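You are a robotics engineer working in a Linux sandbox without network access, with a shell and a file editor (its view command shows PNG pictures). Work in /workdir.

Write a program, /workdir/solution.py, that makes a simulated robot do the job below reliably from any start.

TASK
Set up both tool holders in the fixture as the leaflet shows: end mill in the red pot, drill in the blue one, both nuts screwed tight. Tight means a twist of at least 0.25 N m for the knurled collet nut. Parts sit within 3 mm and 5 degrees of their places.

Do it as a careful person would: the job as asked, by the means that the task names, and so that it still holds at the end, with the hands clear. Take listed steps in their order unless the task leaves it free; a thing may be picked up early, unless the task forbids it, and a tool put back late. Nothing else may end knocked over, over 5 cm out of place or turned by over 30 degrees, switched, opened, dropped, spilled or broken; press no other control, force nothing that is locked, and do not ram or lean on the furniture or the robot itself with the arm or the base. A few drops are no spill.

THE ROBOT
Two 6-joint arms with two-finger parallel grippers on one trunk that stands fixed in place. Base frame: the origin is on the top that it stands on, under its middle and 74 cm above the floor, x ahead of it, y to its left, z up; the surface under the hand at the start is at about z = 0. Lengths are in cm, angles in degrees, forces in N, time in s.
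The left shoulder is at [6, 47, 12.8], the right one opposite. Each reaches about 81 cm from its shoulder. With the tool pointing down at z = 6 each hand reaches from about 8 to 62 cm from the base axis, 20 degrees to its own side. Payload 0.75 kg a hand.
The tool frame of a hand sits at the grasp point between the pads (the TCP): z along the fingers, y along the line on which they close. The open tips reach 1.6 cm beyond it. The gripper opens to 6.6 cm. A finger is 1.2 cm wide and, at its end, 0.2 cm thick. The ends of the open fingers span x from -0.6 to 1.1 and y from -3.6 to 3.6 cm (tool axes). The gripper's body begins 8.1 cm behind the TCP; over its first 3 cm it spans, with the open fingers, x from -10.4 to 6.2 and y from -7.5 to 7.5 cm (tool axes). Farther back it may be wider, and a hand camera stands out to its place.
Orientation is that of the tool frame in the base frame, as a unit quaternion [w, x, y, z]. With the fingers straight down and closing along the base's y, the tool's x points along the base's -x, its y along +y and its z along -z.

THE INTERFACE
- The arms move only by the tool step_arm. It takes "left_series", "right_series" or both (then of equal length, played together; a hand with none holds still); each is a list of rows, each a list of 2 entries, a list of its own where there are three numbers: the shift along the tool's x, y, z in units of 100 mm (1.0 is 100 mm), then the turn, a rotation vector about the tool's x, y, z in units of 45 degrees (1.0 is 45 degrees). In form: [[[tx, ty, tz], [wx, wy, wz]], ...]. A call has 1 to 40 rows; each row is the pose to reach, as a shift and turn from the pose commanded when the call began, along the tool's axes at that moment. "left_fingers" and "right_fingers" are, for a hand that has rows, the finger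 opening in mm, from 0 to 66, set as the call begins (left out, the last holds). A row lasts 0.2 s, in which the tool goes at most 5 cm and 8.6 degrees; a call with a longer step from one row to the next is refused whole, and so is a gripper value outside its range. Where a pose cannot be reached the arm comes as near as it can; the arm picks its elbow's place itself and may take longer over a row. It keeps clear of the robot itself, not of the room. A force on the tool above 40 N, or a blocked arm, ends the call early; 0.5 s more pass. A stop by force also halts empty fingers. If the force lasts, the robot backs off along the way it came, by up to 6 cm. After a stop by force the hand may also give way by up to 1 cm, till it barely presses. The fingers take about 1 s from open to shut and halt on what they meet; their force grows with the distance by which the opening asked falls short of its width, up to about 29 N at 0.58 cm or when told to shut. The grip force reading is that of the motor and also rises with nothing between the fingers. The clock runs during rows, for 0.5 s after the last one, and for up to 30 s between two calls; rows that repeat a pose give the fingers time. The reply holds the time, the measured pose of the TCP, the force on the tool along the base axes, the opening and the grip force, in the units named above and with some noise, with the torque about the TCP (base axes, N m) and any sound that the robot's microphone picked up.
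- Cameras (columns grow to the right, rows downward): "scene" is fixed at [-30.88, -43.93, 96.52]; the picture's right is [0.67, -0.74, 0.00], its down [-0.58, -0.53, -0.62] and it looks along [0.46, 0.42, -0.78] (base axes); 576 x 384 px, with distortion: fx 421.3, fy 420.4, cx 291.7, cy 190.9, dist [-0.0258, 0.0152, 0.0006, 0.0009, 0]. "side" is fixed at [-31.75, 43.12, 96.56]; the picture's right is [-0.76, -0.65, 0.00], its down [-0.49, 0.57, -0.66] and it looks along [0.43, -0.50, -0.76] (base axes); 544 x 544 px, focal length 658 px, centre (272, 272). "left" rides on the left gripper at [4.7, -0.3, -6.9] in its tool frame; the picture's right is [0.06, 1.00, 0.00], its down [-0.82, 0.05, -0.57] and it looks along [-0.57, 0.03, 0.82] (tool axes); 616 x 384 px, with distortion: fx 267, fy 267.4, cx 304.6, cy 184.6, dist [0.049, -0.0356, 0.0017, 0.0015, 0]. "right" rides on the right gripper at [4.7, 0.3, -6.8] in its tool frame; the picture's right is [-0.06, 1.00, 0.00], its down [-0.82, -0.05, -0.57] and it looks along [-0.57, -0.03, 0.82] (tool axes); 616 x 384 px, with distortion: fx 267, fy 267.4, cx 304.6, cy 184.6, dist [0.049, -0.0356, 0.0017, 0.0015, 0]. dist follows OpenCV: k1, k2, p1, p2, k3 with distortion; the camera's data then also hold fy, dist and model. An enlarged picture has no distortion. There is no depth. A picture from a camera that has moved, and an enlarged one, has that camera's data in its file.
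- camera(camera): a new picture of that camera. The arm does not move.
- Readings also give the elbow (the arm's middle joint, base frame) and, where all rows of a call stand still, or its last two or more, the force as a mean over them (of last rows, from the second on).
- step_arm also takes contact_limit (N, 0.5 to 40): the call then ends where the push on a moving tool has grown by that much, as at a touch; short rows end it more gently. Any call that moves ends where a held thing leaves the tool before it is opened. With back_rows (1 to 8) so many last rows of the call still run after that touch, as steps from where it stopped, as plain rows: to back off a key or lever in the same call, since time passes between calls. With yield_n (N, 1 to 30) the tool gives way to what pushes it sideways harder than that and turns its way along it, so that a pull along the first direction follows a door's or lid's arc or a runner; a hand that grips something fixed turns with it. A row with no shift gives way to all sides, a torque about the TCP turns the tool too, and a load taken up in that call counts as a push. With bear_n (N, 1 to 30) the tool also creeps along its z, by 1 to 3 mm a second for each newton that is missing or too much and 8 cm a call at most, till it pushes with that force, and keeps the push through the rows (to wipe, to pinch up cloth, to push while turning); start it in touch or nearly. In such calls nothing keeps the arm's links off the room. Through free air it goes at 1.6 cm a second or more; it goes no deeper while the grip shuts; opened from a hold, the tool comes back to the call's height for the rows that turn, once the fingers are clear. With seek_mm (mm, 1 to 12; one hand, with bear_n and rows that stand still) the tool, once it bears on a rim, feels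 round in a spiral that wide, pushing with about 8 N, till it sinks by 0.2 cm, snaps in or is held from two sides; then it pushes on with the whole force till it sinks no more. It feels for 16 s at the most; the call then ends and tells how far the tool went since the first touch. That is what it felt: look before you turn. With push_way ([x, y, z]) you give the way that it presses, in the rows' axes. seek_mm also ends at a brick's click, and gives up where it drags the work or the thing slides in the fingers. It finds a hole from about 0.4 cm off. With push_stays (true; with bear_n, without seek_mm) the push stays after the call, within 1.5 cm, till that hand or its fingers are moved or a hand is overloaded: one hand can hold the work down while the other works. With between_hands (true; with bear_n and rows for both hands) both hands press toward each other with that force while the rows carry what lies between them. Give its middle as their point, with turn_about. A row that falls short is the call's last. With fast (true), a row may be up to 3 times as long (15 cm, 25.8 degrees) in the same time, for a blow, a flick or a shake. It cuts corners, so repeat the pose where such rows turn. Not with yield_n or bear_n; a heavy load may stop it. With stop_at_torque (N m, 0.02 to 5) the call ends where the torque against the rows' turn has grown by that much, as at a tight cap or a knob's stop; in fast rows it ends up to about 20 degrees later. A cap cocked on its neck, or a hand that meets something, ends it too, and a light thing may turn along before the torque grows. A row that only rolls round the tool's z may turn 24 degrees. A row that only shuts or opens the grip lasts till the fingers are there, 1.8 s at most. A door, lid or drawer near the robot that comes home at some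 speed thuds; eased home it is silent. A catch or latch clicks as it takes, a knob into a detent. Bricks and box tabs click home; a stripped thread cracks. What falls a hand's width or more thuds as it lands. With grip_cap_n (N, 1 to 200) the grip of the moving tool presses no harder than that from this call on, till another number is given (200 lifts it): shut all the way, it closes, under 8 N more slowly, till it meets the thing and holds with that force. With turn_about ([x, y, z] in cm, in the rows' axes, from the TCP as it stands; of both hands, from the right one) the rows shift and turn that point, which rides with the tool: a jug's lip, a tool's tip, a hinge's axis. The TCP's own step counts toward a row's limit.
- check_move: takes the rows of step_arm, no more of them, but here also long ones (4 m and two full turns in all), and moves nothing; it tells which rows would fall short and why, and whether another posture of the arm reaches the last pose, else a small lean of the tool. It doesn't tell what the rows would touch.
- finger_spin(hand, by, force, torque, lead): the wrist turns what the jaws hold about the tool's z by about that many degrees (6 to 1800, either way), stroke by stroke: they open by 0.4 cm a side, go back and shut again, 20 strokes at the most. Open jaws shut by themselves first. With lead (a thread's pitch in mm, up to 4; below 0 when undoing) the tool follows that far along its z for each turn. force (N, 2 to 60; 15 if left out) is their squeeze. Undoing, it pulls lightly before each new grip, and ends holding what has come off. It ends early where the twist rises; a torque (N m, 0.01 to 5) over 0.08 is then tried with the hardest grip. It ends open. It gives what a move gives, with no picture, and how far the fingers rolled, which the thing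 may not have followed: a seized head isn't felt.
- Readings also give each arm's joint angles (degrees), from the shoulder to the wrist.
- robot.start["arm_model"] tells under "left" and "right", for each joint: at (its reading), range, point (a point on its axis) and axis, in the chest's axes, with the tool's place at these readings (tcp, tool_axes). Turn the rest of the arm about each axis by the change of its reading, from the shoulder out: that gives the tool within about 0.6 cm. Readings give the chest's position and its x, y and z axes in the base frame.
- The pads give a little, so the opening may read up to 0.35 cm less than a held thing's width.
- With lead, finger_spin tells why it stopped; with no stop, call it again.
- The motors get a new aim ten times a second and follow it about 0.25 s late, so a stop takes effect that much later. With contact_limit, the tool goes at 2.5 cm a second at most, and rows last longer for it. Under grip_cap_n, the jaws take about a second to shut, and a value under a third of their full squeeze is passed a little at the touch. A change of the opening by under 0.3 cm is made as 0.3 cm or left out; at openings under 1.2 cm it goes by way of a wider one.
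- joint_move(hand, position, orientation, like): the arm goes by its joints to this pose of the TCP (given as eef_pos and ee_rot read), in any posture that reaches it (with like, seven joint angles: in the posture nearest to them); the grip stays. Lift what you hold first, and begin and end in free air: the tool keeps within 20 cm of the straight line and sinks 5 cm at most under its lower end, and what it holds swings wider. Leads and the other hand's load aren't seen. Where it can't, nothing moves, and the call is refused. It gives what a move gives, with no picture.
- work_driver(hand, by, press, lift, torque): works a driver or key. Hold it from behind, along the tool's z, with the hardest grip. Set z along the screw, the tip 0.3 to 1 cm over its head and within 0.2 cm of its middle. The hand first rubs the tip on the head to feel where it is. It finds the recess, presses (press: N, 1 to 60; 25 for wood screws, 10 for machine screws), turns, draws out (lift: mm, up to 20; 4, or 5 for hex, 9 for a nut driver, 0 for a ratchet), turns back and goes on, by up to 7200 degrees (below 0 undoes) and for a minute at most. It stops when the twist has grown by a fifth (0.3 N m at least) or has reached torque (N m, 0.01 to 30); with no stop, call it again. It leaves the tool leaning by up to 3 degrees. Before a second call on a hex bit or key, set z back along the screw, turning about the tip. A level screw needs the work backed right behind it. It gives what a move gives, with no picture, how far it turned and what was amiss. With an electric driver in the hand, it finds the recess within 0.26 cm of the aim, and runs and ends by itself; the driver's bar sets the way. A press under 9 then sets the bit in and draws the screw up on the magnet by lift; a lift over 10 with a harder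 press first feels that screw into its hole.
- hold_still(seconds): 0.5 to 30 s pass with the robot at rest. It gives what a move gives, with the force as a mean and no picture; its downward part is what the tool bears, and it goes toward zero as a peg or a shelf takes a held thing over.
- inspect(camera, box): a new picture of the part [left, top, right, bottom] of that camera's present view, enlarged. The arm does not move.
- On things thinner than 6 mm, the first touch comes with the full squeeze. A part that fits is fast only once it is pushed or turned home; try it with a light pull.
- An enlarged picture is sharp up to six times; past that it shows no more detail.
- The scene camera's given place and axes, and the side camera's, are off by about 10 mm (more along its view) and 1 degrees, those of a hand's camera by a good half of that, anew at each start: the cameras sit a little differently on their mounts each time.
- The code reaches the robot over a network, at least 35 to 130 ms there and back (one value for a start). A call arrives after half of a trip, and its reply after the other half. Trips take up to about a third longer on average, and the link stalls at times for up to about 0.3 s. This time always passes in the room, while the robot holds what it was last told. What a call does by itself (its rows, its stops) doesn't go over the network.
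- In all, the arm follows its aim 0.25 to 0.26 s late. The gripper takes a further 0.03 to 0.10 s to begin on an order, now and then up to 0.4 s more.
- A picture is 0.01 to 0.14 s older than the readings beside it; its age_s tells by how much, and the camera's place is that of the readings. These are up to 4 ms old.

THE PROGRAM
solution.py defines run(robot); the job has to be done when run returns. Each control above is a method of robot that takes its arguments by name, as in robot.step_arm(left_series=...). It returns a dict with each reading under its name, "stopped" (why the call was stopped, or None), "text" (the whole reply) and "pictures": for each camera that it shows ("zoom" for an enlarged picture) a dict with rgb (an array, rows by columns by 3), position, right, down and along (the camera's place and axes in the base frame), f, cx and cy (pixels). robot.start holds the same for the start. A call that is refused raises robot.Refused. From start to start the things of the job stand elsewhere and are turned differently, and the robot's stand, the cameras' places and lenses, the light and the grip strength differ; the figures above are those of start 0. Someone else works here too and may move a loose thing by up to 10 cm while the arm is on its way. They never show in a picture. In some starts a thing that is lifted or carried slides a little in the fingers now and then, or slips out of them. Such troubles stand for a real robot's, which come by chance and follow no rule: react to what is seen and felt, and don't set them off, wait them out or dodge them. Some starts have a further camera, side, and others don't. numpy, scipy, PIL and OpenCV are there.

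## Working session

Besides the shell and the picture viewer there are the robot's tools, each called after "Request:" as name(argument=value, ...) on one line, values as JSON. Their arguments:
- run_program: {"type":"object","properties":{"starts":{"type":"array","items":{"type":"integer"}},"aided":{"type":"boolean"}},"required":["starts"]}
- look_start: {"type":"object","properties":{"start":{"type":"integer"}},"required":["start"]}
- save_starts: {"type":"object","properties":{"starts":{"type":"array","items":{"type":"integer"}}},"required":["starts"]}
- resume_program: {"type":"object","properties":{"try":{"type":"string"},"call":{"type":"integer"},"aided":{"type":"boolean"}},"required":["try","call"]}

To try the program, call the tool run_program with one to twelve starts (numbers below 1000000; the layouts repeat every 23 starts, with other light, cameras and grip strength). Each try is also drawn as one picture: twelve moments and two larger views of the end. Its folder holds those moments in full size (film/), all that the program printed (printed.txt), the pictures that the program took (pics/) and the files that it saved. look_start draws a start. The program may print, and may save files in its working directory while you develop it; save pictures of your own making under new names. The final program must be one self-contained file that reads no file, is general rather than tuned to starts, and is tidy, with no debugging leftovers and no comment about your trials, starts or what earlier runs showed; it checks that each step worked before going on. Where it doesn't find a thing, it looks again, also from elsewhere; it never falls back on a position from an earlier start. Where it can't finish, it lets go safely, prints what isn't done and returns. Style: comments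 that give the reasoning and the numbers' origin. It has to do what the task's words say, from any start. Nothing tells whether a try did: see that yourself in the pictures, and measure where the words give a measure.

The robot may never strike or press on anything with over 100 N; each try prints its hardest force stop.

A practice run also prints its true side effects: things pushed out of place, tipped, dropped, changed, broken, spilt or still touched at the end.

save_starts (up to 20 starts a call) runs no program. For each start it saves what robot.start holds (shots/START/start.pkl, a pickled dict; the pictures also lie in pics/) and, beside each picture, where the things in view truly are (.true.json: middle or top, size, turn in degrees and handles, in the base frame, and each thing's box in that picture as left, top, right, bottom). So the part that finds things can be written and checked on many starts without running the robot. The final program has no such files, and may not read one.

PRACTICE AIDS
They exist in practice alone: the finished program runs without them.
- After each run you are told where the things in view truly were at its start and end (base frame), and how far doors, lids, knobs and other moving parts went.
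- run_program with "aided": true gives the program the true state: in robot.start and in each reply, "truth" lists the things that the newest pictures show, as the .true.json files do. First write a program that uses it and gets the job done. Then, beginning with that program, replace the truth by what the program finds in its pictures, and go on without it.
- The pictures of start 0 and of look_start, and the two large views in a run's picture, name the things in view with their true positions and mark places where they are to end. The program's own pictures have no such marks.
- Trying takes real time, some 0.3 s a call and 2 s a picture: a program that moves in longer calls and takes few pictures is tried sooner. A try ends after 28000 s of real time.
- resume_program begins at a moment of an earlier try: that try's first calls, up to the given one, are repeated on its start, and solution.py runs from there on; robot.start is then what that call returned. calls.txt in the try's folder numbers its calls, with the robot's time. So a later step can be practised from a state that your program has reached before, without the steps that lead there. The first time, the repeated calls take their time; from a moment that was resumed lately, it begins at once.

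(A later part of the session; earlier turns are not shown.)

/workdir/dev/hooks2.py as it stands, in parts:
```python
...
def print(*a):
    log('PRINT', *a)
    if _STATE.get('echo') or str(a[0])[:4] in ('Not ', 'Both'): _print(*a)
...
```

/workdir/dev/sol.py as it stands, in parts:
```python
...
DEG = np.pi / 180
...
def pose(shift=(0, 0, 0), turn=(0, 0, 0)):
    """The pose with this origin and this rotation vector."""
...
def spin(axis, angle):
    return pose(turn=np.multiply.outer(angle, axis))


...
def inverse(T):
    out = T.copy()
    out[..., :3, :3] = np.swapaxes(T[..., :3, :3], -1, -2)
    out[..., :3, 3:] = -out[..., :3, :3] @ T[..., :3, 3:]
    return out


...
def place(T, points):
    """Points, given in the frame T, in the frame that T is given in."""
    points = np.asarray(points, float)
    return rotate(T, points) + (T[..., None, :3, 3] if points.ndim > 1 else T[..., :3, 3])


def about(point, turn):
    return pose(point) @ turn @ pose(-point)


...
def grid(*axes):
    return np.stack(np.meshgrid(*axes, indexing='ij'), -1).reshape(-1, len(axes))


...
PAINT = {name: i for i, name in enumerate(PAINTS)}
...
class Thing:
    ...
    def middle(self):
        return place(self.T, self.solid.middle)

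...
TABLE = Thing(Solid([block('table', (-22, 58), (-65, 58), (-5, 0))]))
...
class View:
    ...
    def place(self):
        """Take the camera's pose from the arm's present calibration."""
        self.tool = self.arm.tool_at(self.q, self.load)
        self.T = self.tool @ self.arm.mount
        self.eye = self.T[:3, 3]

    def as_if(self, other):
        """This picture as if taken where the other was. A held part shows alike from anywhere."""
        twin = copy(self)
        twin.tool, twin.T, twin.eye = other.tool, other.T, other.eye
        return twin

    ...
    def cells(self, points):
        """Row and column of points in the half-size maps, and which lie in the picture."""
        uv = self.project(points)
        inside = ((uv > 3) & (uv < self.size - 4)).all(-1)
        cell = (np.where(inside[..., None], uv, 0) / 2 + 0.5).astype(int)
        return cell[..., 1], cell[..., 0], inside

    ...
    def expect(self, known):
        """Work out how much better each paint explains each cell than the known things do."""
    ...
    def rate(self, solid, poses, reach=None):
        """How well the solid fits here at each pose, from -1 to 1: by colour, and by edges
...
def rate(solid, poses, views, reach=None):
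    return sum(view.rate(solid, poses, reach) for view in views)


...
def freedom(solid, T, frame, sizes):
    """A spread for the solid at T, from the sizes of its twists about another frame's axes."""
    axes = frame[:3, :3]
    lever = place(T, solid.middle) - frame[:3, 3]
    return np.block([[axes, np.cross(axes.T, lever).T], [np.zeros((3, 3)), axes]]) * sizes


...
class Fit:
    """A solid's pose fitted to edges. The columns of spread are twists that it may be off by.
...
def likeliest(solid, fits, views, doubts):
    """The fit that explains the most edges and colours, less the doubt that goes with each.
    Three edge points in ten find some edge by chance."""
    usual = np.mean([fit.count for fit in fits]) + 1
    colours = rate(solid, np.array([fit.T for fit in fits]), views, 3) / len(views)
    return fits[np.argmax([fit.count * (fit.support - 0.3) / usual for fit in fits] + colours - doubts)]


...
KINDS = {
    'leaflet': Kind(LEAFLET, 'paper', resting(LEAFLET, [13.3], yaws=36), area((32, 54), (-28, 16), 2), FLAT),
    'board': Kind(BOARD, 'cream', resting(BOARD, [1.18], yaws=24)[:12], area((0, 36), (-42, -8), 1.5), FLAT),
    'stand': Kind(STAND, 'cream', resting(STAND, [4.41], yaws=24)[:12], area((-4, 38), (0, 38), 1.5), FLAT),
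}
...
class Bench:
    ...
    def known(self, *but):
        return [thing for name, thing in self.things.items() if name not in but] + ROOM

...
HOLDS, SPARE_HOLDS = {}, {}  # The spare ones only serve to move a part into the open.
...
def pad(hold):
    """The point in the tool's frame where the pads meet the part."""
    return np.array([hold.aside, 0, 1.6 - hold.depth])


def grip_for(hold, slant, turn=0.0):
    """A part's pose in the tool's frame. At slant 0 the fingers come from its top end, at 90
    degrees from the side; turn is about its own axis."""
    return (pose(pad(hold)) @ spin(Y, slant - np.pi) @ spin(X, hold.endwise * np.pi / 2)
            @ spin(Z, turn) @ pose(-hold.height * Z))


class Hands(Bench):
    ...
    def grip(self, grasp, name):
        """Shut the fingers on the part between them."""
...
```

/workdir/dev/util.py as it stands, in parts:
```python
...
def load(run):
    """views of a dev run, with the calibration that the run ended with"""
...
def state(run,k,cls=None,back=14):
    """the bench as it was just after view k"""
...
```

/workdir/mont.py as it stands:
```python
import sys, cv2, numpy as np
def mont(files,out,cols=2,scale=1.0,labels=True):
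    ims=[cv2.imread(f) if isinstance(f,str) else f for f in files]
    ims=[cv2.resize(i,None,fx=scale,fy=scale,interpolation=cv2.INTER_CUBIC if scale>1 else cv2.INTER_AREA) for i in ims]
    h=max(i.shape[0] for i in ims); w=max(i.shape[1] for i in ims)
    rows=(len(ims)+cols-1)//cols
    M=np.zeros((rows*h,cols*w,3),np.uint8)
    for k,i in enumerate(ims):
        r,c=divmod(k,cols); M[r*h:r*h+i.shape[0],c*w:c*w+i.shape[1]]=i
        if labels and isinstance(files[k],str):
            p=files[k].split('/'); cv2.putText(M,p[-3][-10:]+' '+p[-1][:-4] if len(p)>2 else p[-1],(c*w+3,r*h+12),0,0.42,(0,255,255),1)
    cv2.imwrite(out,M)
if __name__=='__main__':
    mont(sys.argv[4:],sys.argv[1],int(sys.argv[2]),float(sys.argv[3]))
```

View /workdir/v/a.png

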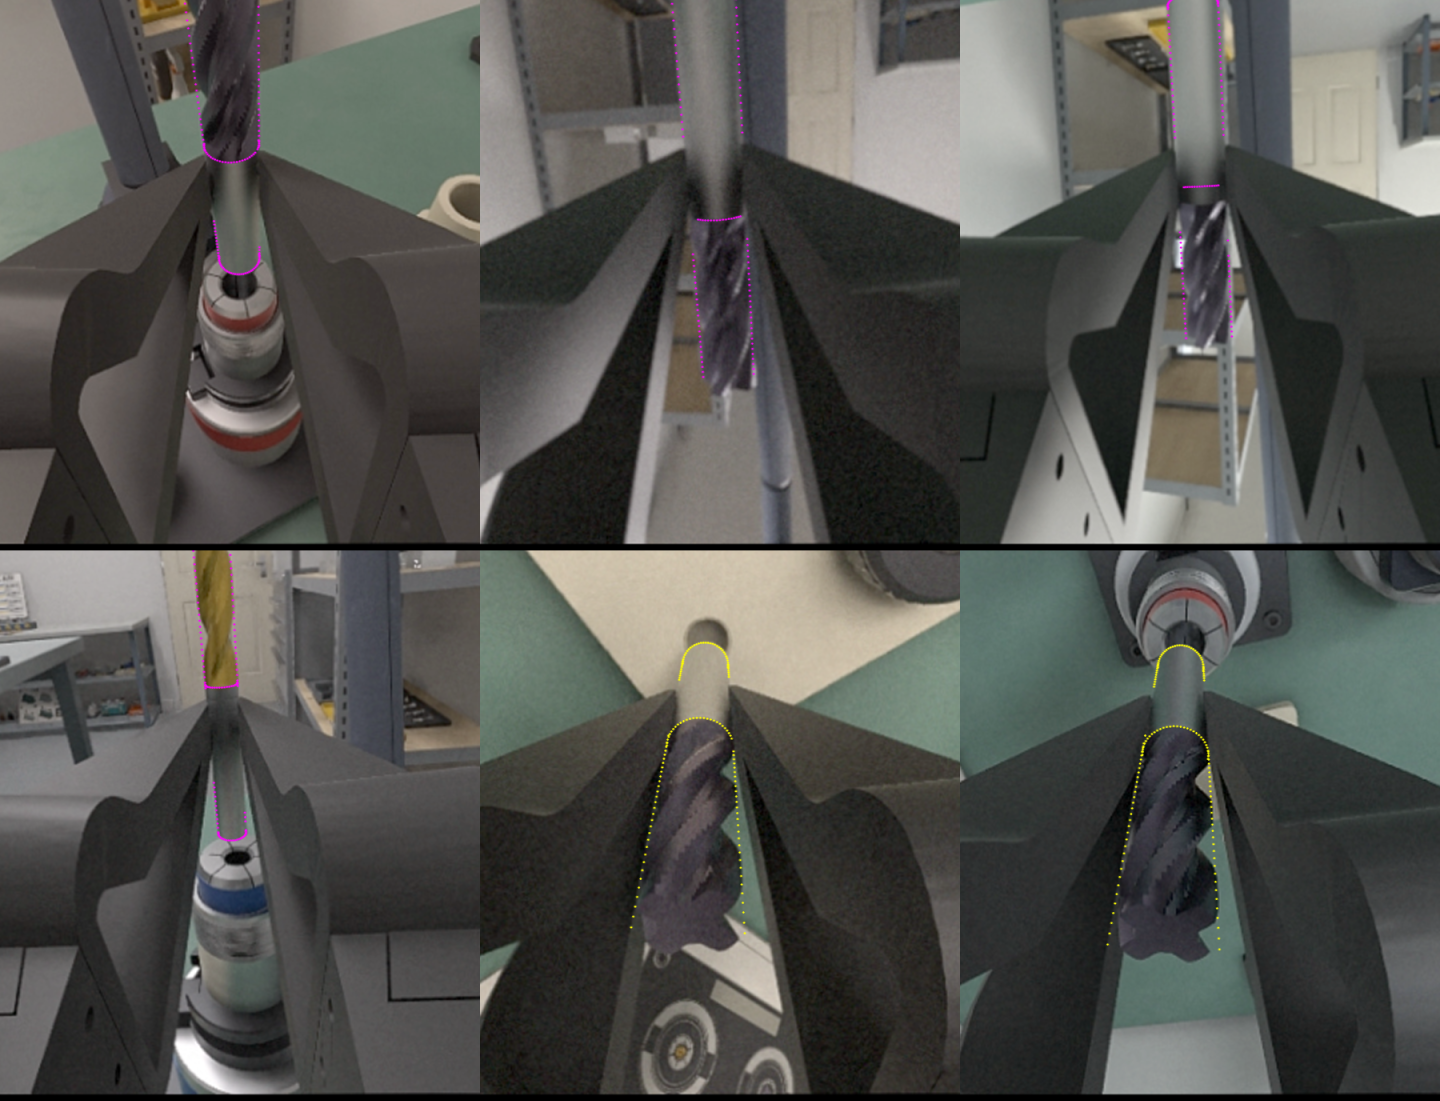

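```bash
cd /workdir/dev && cat > t74.py <<'E'
from util import *
from collections import defaultdict
D=pickle.load(open('cut.pkl','rb'))
G=defaultdict(list)
for o in D: G[o['run'],o['grp']].append(o)
W=float(sys.argv[1]); cache={}
def tip(name,poses,views):
    solid,mark=KINDS[name][:2]
    pts=np.outer(solid.high[2]+solid.high[1]*0.5+np.array([-0.55,-0.35,-0.15,0.15,0.35,0.55]),Z); s=0
    for v in views:
        row,col,seen=v.cells(place(inverse(v.T)@poses,pts))
        s=s+(v.evidence[PAINT[mark],row,col]*seen)@np.array([1,1,1,-1,-1,-1])/6
    return s/len(views)
def est(h,name,views,grip,hold,W):
    solid, others, tool = KINDS[name].solid, h.known(name), views[-1].tool
    hinge = pad(hold)
    height = place(inverse(grip), hinge)[2]
    slides = np.linspace(-2.5, 2.5, 51)
    slides = slides[np.abs(height - slides - solid.middle[2]) < solid.middle[2] + 0.3]
    swings = np.arange(-90, 91, 3) * DEG
    across, along, swing = grid(np.linspace(-0.4, 0.4, 5), np.r_[0, slides], swings).T
    shifts = pose(np.outer(along, Z) + np.outer(across, np.cross(grip[1, :3], Z)))
    poses = tool @ about(hinge, spin(Y, swing)) @ grip @ shifts
    doubt = across ** 2 * 2.5 + 0.05 * np.abs(along) + 0.2 * np.abs(swing)
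    scores, guesses = 2 * rate(solid, poses, views, 6) / len(views) - doubt + W*tip(name,poses,views), [(tool @ grip, -0.1)]
    for _ in range(4):
        k = scores.argmax()
        guesses.append((poses[k], doubt[k]))
        scores[(np.abs(swing - swing[k]) < 4 * DEG) & (np.abs(along - along[k]) < 0.15)] = -np.inf
    play = np.array([0.1, 0.03, 0.1, 0.005, 1.5 * DEG, 0.005])
    fits = [Fit(solid, T, views, others, freedom(solid, T, tool @ pose(hinge), play), (4, 3, 2, 2)) for T, _ in guesses]
    return inverse(tool)@likeliest(solid, fits, views, np.array([d for _, d in guesses])-W*tip(name,np.array([f.T for f in fits]),views)).T
res=defaultdict(list)
for (run,grp),os_ in G.items():
    up=[o for o in os_ if o['tilt']<3.5 and abs(o['slant'])<6 and abs(o['d'][2])<1]
    if len(up)<3 or run[:3] in('029','030'): continue
    o=up[-1]; name=o['name']
    h,R=state(run,up[1]['k'],Hands,1); v1=h.views[-1]; v1.place(); v1.expect([TABLE]+h.known(name))
    h,R=state(run,o['k'],Hands,1); v=h.views[-1]; v.place(); v.expect([TABLE]+h.known(name))
    views=[v1.as_if(v),v]; hold=HOLDS[name][0]
    truez=o['held'][2,3]-o['d'][2]
    line=f"{run[4:]} {name[0][0]} z {truez:.2f}"
    for w in (0,W):
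        e=[]
        for s in (0,-0.4,0.4,-0.8,0.8):
            prior=grip_for(hold,0); prior[2,3]=truez+s
            g=est(h,name,views,prior,hold,w); e.append((g[2,3]-truez,g[0,3]))
        e=np.array(e); res[w,name[0]].append(e); line+=f' | dz {e[:,0].round(1)} x {e[:,1].round(2)}'
    print(line,flush=True)
for k,e in res.items():
    e=np.array(e); print(k,'mean dz',e[...,0].mean(0),'rms',np.sqrt((e[...,0]**2).mean(0)),'x spread',np.sqrt(((e[...,1]-e[:,:1,1])**2).mean(0)))
E
time python3 t74.py 0.5
```

```text
start1 b z 4.17 | dz [ 0.  -0.2  0.4  0.   0.6] x [ 0.3   0.36  0.2  -0.05  0.99] | dz [0. 0. 0. 0. 0.] x [-0.05 -0.05 -0.05 -0.05 -0.05]
start1 r z 4.25 | dz [-0.1  0.2  0.2  0.2  0.2] x [0.46 0.59 0.21 0.59 0.59] | dz [-0.1  0.   0.2  0.   0.2] x [0.46 0.37 0.21 0.37 0.54]
start11 r z 4.31 | dz [-0.1 -0.2 -0.2 -0.2 -0.2] x [0.37 0.42 0.45 0.45 0.45] | dz [-0.1 -0.2  0.5  0.2  0.2] x [0.37 0.42 0.33 0.31 0.31]
start11 b z 4.58 | dz [0.1 0.2 0.2 0.2 0.2] x [0.38 0.31 0.31 0.31 0.31] | dz [0.1 0.2 0.2 0.2 0.2] x [0.38 0.31 0.31 0.31 0.31]
start3 b z 4.34 | dz [-0.   0.1  0.3  0.1  0.3] x [0.4  0.35 0.4  0.35 0.42] | dz [0.  0.  0.3 0.  0.3] x [0.29 0.29 0.42 0.29 0.42]
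start3 r z 4.29 | dz [-0.2 -0.3 -0.2 -0.2 -0.2] x [0.21 0.3  0.21 0.21 0.21] | dz [0.1 0.1 0.1 0.1 0. ] x [0.36 0.36 0.36 0.36 2.13]
start4 r z 4.14 | dz [-0.2 -0.3 -0.2 -0.2 -0.2] x [0.32 0.41 0.32 0.32 0.32] | dz [0. 0. 0. 0. 0.] x [0.33 0.33 0.33 0.33 0.33]
start4 b z 4.30 | dz [ 0.  -0.1  0.1 -0.1  0.1] x [0.29 0.24 0.26 0.24 0.26] | dz [ 0.1 -0.1  0.1 -0.1  0.1] x [0.26 0.24 0.26 0.24 0.26]
start5 b z 4.35 | dz [0.1 0.1 0.1 0.1 0.1] x [0.35 0.28 0.28 0.28 0.28] | dz [0.1 0.1 0.1 0.1 0.1] x [0.35 0.35 0.35 0.35 0.35]
start5 r z 4.40 | dz [-0.4 -0.4 -0.4 -0.4 -0.4] x [0.03 0.03 0.03 0.03 0.03] | dz [-0.4 -0.4 -0.4 -0.4 -0.4] x [0.03 0.03 0.03 0.03 0.03]
start8 r z 4.42 | dz [-0.2 -0.4 -0.2 -0.2 -0.2] x [0.34 0.48 0.34 0.34 0.34] | dz [-0.2 -0.2 -0.2 -0.2 -0.2] x [0.34 0.34 0.34 0.34 0.34]
start8 b z 4.50 | dz [-0.  -0.4 -0.1 -0.1 -0.1] x [0.41 0.46 0.44 0.44 0.44] | dz [-0.   0.2  0.2  0.2  0.2] x [0.41 0.2  0.2  0.2  0.2 ]
start23 b z 4.29 | dz [0.  0.1 0.4 0.1 0.2] x [0.35 0.44 0.32 0.44 0.39] | dz [0.  0.1 0.4 0.1 0.1] x [0.35 0.44 0.32 0.44 0.31]
start23 r z 4.41 | dz [-0.1 -0.2 -0.2 -0.2 -0.2] x [0.33 0.04 0.01 0.04 0.01] | dz [-0.2 -0.2 -0.2 -0.2 -0.2] x [0.01 0.04 0.01 0.04 0.01]
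start25 b z 4.61 | dz [-0.3 -0.5 -0.3 -0.3 -0.3] x [0.1  0.28 0.1  0.1  0.1 ] | dz [-0.3 -0.3  0.3 -0.3  0.3] x [0.1  0.1  0.07 0.1  0.07]
start25 r z 4.62 | dz [-0.1 -0.5 -0.1 -0.1 -0.1] x [0.25 0.38 0.25 0.25 0.25] | dz [-0.1 -0.1 -0.1 -0.1 -0.1] x [0.25 0.25 0.25 0.25 0.25]
start29 b z 4.55 | dz [0.4 0.4 0.4 0.4 0.4] x [0.3 0.3 0.3 0.3 0.3] | dz [0.4 0.4 0.4 0.4 0.4] x [0.3 0.3 0.3 0.3 0.3]
start29 r z 4.61 | dz [ 0.  -0.   0.1 -0.   0.1] x [0.41 0.46 0.34 0.46 0.34] | dz [0.1 0.1 0.1 0.1 0.1] x [0.34 0.34 0.34 0.34 0.34]
start30 b z 3.39 | dz [0.4 0.4 0.4 0.4 0.5] x [0.43 0.43 0.43 0.43 0.4 ] | dz [0.4 0.4 0.4 0.4 0.5] x [0.43 0.43 0.43 0.43 0.52]
start30 r z 4.29 | dz [-0.2 -0.3 -0.2 -0.2 -0.2] x [0.33 0.44 0.49 0.39 0.49] | dz [-0.2 -0.3 -0.2 -0.3 -0.2] x [ 0.33 -0.07  0.33 -0.07  0.33]
start32 b z 4.27 | dz [0.  0.  0.4 0.  0.8] x [0.1  0.1  0.27 0.1  0.26] | dz [0.2 0.2 0.2 0.2 0.2] x [0.14 0.14 0.14 0.14 0.14]
start32 r z 4.31 | dz [-0.  -0.1  0.4 -0.1  0.4] x [0.36 0.45 0.39 0.45 0.73] | dz [-0.2 -0.2 -0.2 -0.2 -0.2] x [-0.08 -0.08 -0.08 -0.08 -0.08]
start33 r z 4.42 | dz [-0.2 -0.5 -0.2 -0.2 -0.2] x [-0.08  0.2  -0.1  -0.1  -0.1 ] | dz [-0.2 -0.3 -0.2 -0.3 -0.2] x [-0.08 -0.06 -0.1  -0.06 -0.1 ]
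start33 b z 4.51 | dz [ 0.1 -0.4  0.3 -0.7  0.2] x [0.41 0.38 0.23 0.38 0.5 ] | dz [0.1 0.2 0.3 0.2 0.2] x [0.41 0.47 0.23 0.47 0.47]
start25 b z 4.48 | dz [-0. -0. -0. -0. -0.] x [0.05 0.05 0.05 0.05 0.05] | dz [-0. -0. -0. -0. -0.] x [0.05 0.05 0.05 0.05 0.05]
start25 r z 4.55 | dz [-0.   0.1  0.2  0.1  0.1] x [0.25 0.11 0.04 0.11 0.11] | dz [-0.   0.1  0.1  0.1  0.1] x [0.25 0.16 0.16 0.16 0.16]
start32 b z 4.27 | dz [ 0.  -0.2  0.3  0.1  0.6] x [0.3  0.38 0.25 0.1  1.41] | dz [ 0. -0. -0. -0. -0.] x [0.3 0.1 0.1 0.1 0.1]
start32 r z 4.38 | dz [-0.2 -0.2  0.2 -0.2  0.2] x [0.43 0.44 0.37 0.43 0.37] | dz [0.2 0.2 0.2 0.2 0.2] x [0.44 0.37 0.37 0.37 0.37]
start35 b z 4.24 | dz [ 0.  -0.1 -0.1 -0.1 -0.1] x [0.28 0.12 0.12 0.12 0.12] | dz [-0.1 -0.3 -0.1 -0.3 -0.1] x [ 0.12 -0.2   0.12 -0.2   0.12]
start35 r z 4.46 | dz [-0.2 -0.2 -0.1 -0.2 -0.1] x [0.26 0.28 0.14 0.28 0.14] | dz [ 0.2 -0.2  0.1  0.1  0.1] x [0.42 0.28 0.22 0.22 0.22]
start36 b z 4.24 | dz [-0.  -0.1 -0.1 -0.1 -0.1] x [0.36 0.44 0.44 0.44 0.44] | dz [-0. -0. -0. -0. -0.] x [0.32 0.32 0.32 0.32 0.32]
start36 r z 4.26 | dz [-0.1 -0.2 -0.2 -0.2 -0.2] x [0.23 0.34 0.31 0.31 0.31] | dz [-0.1 -0.2 -0.2 -0.2 -0.2] x [0.23 0.34 0.29 0.29 0.29]
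start39 b z 4.61 | dz [ 0.1 -0.4  0.2 -0.7  0.2] x [0.4  0.29 0.3  0.3  0.3 ] | dz [0.3 0.3 0.2 0.3 0.2] x [0.24 0.24 0.3  0.24 0.3 ]
start39 r z 4.57 | dz [-0.5 -0.3 -0.5 -0.5 -0.5] x [0.03 0.44 0.03 0.03 0.03] | dz [-0.5 -0.5 -0.5 -0.5 -0.5] x [0.03 0.03 0.03 0.03 0.03]
start40 b z 4.67 | dz [ 0.1 -0.3  0.3 -0.7  0.3] x [0.43 0.35 0.27 0.34 0.27] | dz [0.2 0.2 0.2 0.2 0.2] x [0.38 0.38 0.38 0.38 0.38]
start40 r z 4.51 | dz [-0.3 -0.3 -0.3 -0.3 -0.3] x [0.12 0.12 0.12 0.12 0.12] | dz [-0.2 -0.3 -0.3 -0.3 -0.3] x [0.11 0.12 0.12 0.12 0.12]
start47 b z 4.47 | dz [ 0.  -0.1  0.4 -0.1  0.8] x [0.4  0.11 0.38 0.11 0.32] | dz [0.  0.1 0.1 0.1 0.1] x [0.4  0.26 0.26 0.26 0.26]
start47 r z 4.25 | dz [-0.1 -0.1 -0.1 -0.1 -0.1] x [0.48 0.51 0.51 0.51 0.51] | dz [-0.1  0.2  0.2  0.2  0.2] x [0.48 0.41 0.41 0.41 0.41]
start49 b z 4.46 | dz [-0.  -0.2  0.  -0.2  0. ] x [0.27 0.21 0.08 0.21 0.08] | dz [-0.  -0.4  0.  -0.4  0. ] x [ 0.27 -0.28  0.08 -0.28  0.08]
start49 r z 4.69 | dz [-0.1 -0.3 -0.3 -0.3 -0.3] x [0.2  0.37 0.37 0.37 0.37] | dz [-0.1 -0.3 -0.2 -0.2 -0.2] x [0.2  0.37 0.3  0.3  0.3 ]
start60 b z 4.22 | dz [0.1 0.2 0.2 0.2 0.2] x [0.35 0.23 0.23 0.23 0.23] | dz [0.2 0.2 0.2 0.2 0.2] x [0.23 0.23 0.23 0.23 0.23]
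start60 r z 4.16 | dz [ 0.  -0.3 -0.2 -0.2 -0.2] x [0.12 0.17 0.45 0.45 0.45] | dz [ 0.  -0.3  0.4  0.2  0.2] x [0.12 0.17 0.22 0.08 0.08]
start61 b z 4.32 | dz [-0.2 -0.3 -0.  -0.3 -0. ] x [ 0.04  0.16 -0.06  0.16 -0.06] | dz [-0.1 -0.1 -0.1 -0.1 -0.1] x [-0.01 -0.01 -0.01 -0.01 -0.01]
start61 r z 4.62 | dz [-0.1 -0.3 -0.1 -0.1 -0.1] x [0.3  0.32 0.33 0.33 0.33] | dz [-0.1 -0.2 -0.2 -0.2 -0.2] x [0.3  0.11 0.11 0.11 0.11]
start64 b z 3.59 | dz [0.1 0.4 0.4 0.4 0.4] x [0.39 0.28 0.26 0.28 0.28] | dz [0.4 0.4 0.4 0.4 0.4] x [0.28 0.28 0.26 0.28 0.28]
start64 r z 4.24 | dz [-0.2 -0.3 -0.2 -0.2 -0.2] x [0.43 0.49 0.43 0.43 0.43] | dz [ 0.1 -0.4 -0.3 -0.4 -0.3] x [ 0.45 -0.08  0.14 -0.08  0.14]
start65 b z 4.24 | dz [0.1 0.1 0.1 0.1 0.1] x [0.3 0.3 0.3 0.3 0.3] | dz [0.1 0.1 0.1 0.1 0.1] x [0.3  0.26 0.26 0.26 0.26]
start65 r z 4.38 | dz [-0.2 -0.3  0.3 -0.1 -0.1] x [0.19 0.35 0.25 0.12 0.12] | dz [-0.1 -0.1 -0.1 -0.1 -0.1] x [0.12 0.12 0.12 0.12 0.12]
(0, 'blue') mean dz [ 0.05 -0.05  0.18 -0.05  0.22] rms [0.15 0.26 0.27 0.31 0.35] x spread [0.   0.1  0.1  0.12 0.28]
(0.5, 'blue') mean dz [0.08 0.07 0.16 0.07 0.14] rms [0.18 0.22 0.22 0.22 0.21] x spread [0.   0.15 0.09 0.15 0.09]
(0, 'red') mean dz [-0.15 -0.23 -0.09 -0.17 -0.11] rms [0.18 0.28 0.24 0.21 0.22] x spread [0.   0.15 0.13 0.11 0.14]
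(0.5, 'red') mean dz [-0.09 -0.15 -0.05 -0.09 -0.07] rms [0.18 0.24 0.24 0.23 0.21] x spread [0.   0.16 0.11 0.15 0.37]
real	8m30.567s
user	9m36.523s
sys	0m29.217s
```

```bash
cd /workdir; wc -l src/*
```

```text
    19 src/00_head.py
    74 src/10_geom.py
   231 src/20_solids.py
   125 src/25_shapes.py
   350 src/30_vision.py
   373 src/40_arm.py
   447 src/50_bench.py
   369 src/60_hands.py
   329 src/70_job.py
  2317 total
```

```bash
cd /workdir; cat src/00_head* src/10_geom* src/25_shapes*
```

```text
"""Set up two tool holders in the tightening fixture, in the order of the leaflet.

Lengths are in cm and angles in radians unless a name or comment says otherwise. A pose is a
4x4 matrix. The world frame is the robot's base frame, with the table top at z = 0.
"""
from collections import namedtuple
from contextlib import suppress
from copy import copy
from functools import cached_property, lru_cache
from itertools import product

import cv2
import numpy as np
from scipy.spatial import ConvexHull
from scipy.spatial.transform import Rotation

DEG = np.pi / 180
X, Y, Z = np.eye(3)
RNG = np.random.default_rng(0)
# ---------------------------------------------------------------------------------------------
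# Poses. All of these take stacks of arguments as well as single ones.
# ---------------------------------------------------------------------------------------------

def unit(v):
    return v / (np.linalg.norm(v, axis=-1, keepdims=True) + 1e-12)


def pose(shift=(0, 0, 0), turn=(0, 0, 0)):
    """The pose with this origin and this rotation vector."""
    shift, turn = np.broadcast_arrays(np.asarray(shift, float), np.asarray(turn, float))
    T = np.zeros(shift.shape[:-1] + (4, 4))
    R = Rotation.from_rotvec(turn.reshape(-1, 3).copy()).as_matrix()
    T[..., :3, :3] = R.reshape(shift.shape + (3,))
    T[..., :3, 3] = shift
    T[..., 3, 3] = 1
    return T


def spin(axis, angle):
    return pose(turn=np.multiply.outer(angle, axis))


def twist(x):
    """The pose for six numbers: a shift and a rotation vector."""
    return pose(x[..., :3], x[..., 3:])


def untwist(T):
    turn = Rotation.from_matrix(T[..., :3, :3].reshape(-1, 3, 3)).as_rotvec()
    return np.concatenate([T[..., :3, 3], turn.reshape(T.shape[:-2] + (3,))], -1)


def inverse(T):
    out = T.copy()
    out[..., :3, :3] = np.swapaxes(T[..., :3, :3], -1, -2)
    out[..., :3, 3:] = -out[..., :3, :3] @ T[..., :3, 3:]
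    return out


def rotate(T, vectors):
    return np.asarray(vectors, float) @ np.swapaxes(T[..., :3, :3], -1, -2)


def place(T, points):
    """Points, given in the frame T, in the frame that T is given in."""
    points = np.asarray(points, float)
    return rotate(T, points) + (T[..., None, :3, 3] if points.ndim > 1 else T[..., :3, 3])


def about(point, turn):
    return pose(point) @ turn @ pose(-point)


def aligning(a, b):
    """The smallest turn that takes direction a to direction b."""
    axis = np.cross(a, b)
    return pose(turn=unit(axis) * np.arctan2(np.linalg.norm(axis), a @ b))


def angle_between(a, b):
    return np.arccos(np.clip((unit(a) * unit(b)).sum(-1), -1, 1))


def heading(v):
    return np.arctan2(v[..., 1], v[..., 0])


def wrap(angle, period=2 * np.pi):
    return (angle + period / 2) % period - period / 2


def grid(*axes):
    return np.stack(np.meshgrid(*axes, indexing='ij'), -1).reshape(-1, len(axes))
# ---------------------------------------------------------------------------------------------
# The things of the job. Sizes were measured by fitting these solids to close-up pictures.
# A turned part has its z along its axis, with z = 0 at the end that goes down.
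# ---------------------------------------------------------------------------------------------

POT_X = {'red': -4.5, 'blue': 4.5}


def make_fixture():
    """A plate with a label, and two pots, each with a coloured band and two keys along x."""
    pieces = [block('black', (-9.98, 9.98), (-5.5, 5.5), (0.34, 1.47)),
              block('paper', (-3.23, 3.23), (-5.07, -3.73), (1.466, 1.474))]
    for colour, x in POT_X.items():
        pieces += [Drum('mirror', (1.47, 3.1), (5.45, 3.1), x),
                   Drum(colour, (5.45, 3.1), (8.25, 3.1), x, rims=(False, True)),
                   Drum('steel', (8.25, 3.1), (8.95, 3.1), x, rims=(False, True)),
                   mouth('bore', 8.95, 1.6, x=x)]
        pieces += [block('black', (x + s * 1.8, x + s * 2.85), (-0.71, 0.71), (8.95, 9.9))
                   for s in (1, -1)]
    return Solid(pieces, 0.6)


def make_holder():
    """Pull stud, 7:24 taper, grooved flange with two slots along x, and threaded nose."""
    pieces = lathe('black', [(0, 0.22), (0.33, 0.55), (0.55, 0.55), (0.75, 0.35), (1.86, 0.35),
                             (1.86, 0.74), (2.4, 0.74)])
    pieces += [Drum('steel', (2.4, 0.88), (7.23, 1.6)),
               Drum('black', (7.23, 1.6), (9.21, 1.6), rims=(False, False))]
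    for cut in ((0, 1, 0, 0.8), (0, -1, 0, 0.8)):
        pieces += [Drum('black', (7.23, 2.3), (8.0, 2.3), cut=cut),
                   Drum('black', (8.0, 1.95), (8.71, 1.95), cut=cut, rims=(False, False)),
                   Drum('black', (8.71, 2.3), (9.21, 2.3), cut=cut)]
    pieces += lathe('steel', [(9.21, 1.6), (11.45, 1.6), (12.9, 1.58)])
    return Solid(pieces + [mouth('bore', 12.9, 1.28)], 0.3)


def make_collet(colour, hole):
    """An 8 degree cone, a coloured band and a chamfered face."""
    return Solid([Drum('mirror', (0, 0.95), (2.24, 1.26), rims=(True, False)),
                  Drum(colour, (2.24, 1.265), (3.16, 1.265)),
                  Drum('steel', (3.16, 1.26), (3.4, 1.0), rims=(False, True)),
                  mouth('bore', 3.4, hole + 0.12), mouth('bore', 0, hole)], 0.15)


def make_cutter(paint, radius, length):
    """A plain shank and coated flutes, whose notched end has no clean rim."""
    return Solid([Drum('mirror', (0, radius), (4.3, radius)),
                  Drum(paint, (4.3, radius), (length, radius), rims=(False, False))], 0.06)


def make_nut():
    return Solid(lathe('black', [(0, 2.06), (1.93, 2.06), (2.4, 1.8)])
                 + [mouth('bore', 2.4, 0.956), mouth('bore', 0, 1.6)], 0.2)


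def make_stand():
    pieces = [block('cream', (-4.52, 4.52), (-8.54, 8.54), (0.2, 1.17))]
    for y in (4.22, -4.22):
        pieces += [Drum('cream', (1.17, 2.3), (8.62, 2.3), y=y), mouth('bore', 8.62, 1.64, y=y)]
    return Solid(pieces, 0.6)


def make_board():
    return Solid([block('cream', (-6.76, 6.76), (-9.51, 9.51), (0.3, 2.05))], 0.6)


def make_leaflet():
    """A card that faces -y and leans on a prop, with a foot between them."""
    def sheet(*ends):
        return Hull('paper', [(x, y + d, z) for x in (-21.1, 21.1) for y, z in ends for d in (0, 0.2)])

    return Solid([sheet((-9.3, 0), (5.4, 26.6)), sheet((10.8, 0), (0.5, 17.4)),
                  block('other', (-21.1, 21.1), (-9.1, 10.8), (0, 0.2))], 1.5)


FIXTURE, HOLDER, NUT = make_fixture(), make_holder(), make_nut()
STAND, BOARD, LEAFLET = make_stand(), make_board(), make_leaflet()
COLLETS = {'red': make_collet('red', 0.6), 'blue': make_collet('blue', 0.4)}
CUTTERS = {'red': make_cutter('violet', 0.6, 8.3), 'blue': make_cutter('gold', 0.4, 8.2)}

# Where the board holds each kind of part. Its two ends look alike, so both are listed.
BOARD_PLACES = {'collet': grid((-3.5, 3.5), (-6.2, 6.2), (0.8,)), 'nut': grid((-3.5, 3.5), (0,), (2.08,)),
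                'cutter': grid((-3.5, 3.5), (-6.8, 6.8), (0.8,))}

TABLE = Thing(Solid([block('table', (-22, 58), (-65, 58), (-5, 0))]))
# What is fixed, as seen by the fixed cameras and rounded outward. First the robot's own parts,
# which it refuses to come near: the mast's foot, pole and head, and each arm's plate, box and foot.
TRUNK = [Thing(Solid(lathe('other', [(0, 4.7), (5, 4.7), (5, 4.2), (11, 3.2)])), berth=0.9),
         Thing(Solid([Hull('other', np.vstack([grid((-3.2, 1.8), (-2.3, 2.3), (9,)),
                                               grid((-19, -13), (-3, 3), (57,))]))]), berth=1.1),
         Thing(Solid([block('other', (-20, -1), (-9, 9), (58, 78))]))]
TRUNK += [Thing(Solid(pieces), pose((6, y, 0)), berth) for y in (47, -47) for pieces, berth in (
    ([Drum('other', (0, 10.3), (1, 10.3))], 0.0),
    ([block('other', (-21, -6), (-5.5, 5.5), (0, 5.5))], 2.0),
    (lathe('other', [(1, 9), (9, 9), (14, 3)]), 1.5))]
# Then the wall at the left, the wall ahead, and the lamp on the left wall.
ROOM = TRUNK + [Thing(Solid([block('other', (-60, 70), (56.5, 70), (0, 100))])),
                Thing(Solid([block('other', (56.5, 70), (-100, 70), (0, 100))])),
                Thing(Solid([block('other', (-14, 0), (50, 58), (40, 100))]))]


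def finger_corners(back):
    """Cross-section of the +y finger, that far behind its tip, for a shut gripper."""
    xs, ys = (-0.1 - 0.364 * back, 0.9 + 0.196 * back), (0.101 * back, 0.169 + 0.445 * back)
    return grid(xs, ys, (1.6 - back,))


def make_fingers(opening):
    corners = np.vstack([finger_corners(0), finger_corners(8)]) + (0, opening / 2, 0)
    flare = grid((-1, 2.3), (0.6, 5.5), (-3.6, -6)) + (0, opening / 2, 0)
    return Solid([Hull('black', c * (1, s, 1)) for s in (1, -1) for c in (corners, flare)])


class FingerEdges:
    """The finger edges that the hand's camera sees sharply, for finding where the camera sits."""
    middle = np.zeros(3)

    def __init__(self, opening):
        tip = finger_corners(0)
        lines = [(tip[0], tip[2]), (tip[0], finger_corners(5)[0]), (tip[3], finger_corners(2.5)[3])]
        self.rows = np.vstack([line_points(*((np.array(ends) + (0, opening / 2, 0)) * (1, s, 1)), 0.15)
                               for ends in lines for s in (1, -1)])

    def outline(self, eye):
        return self.rows
```

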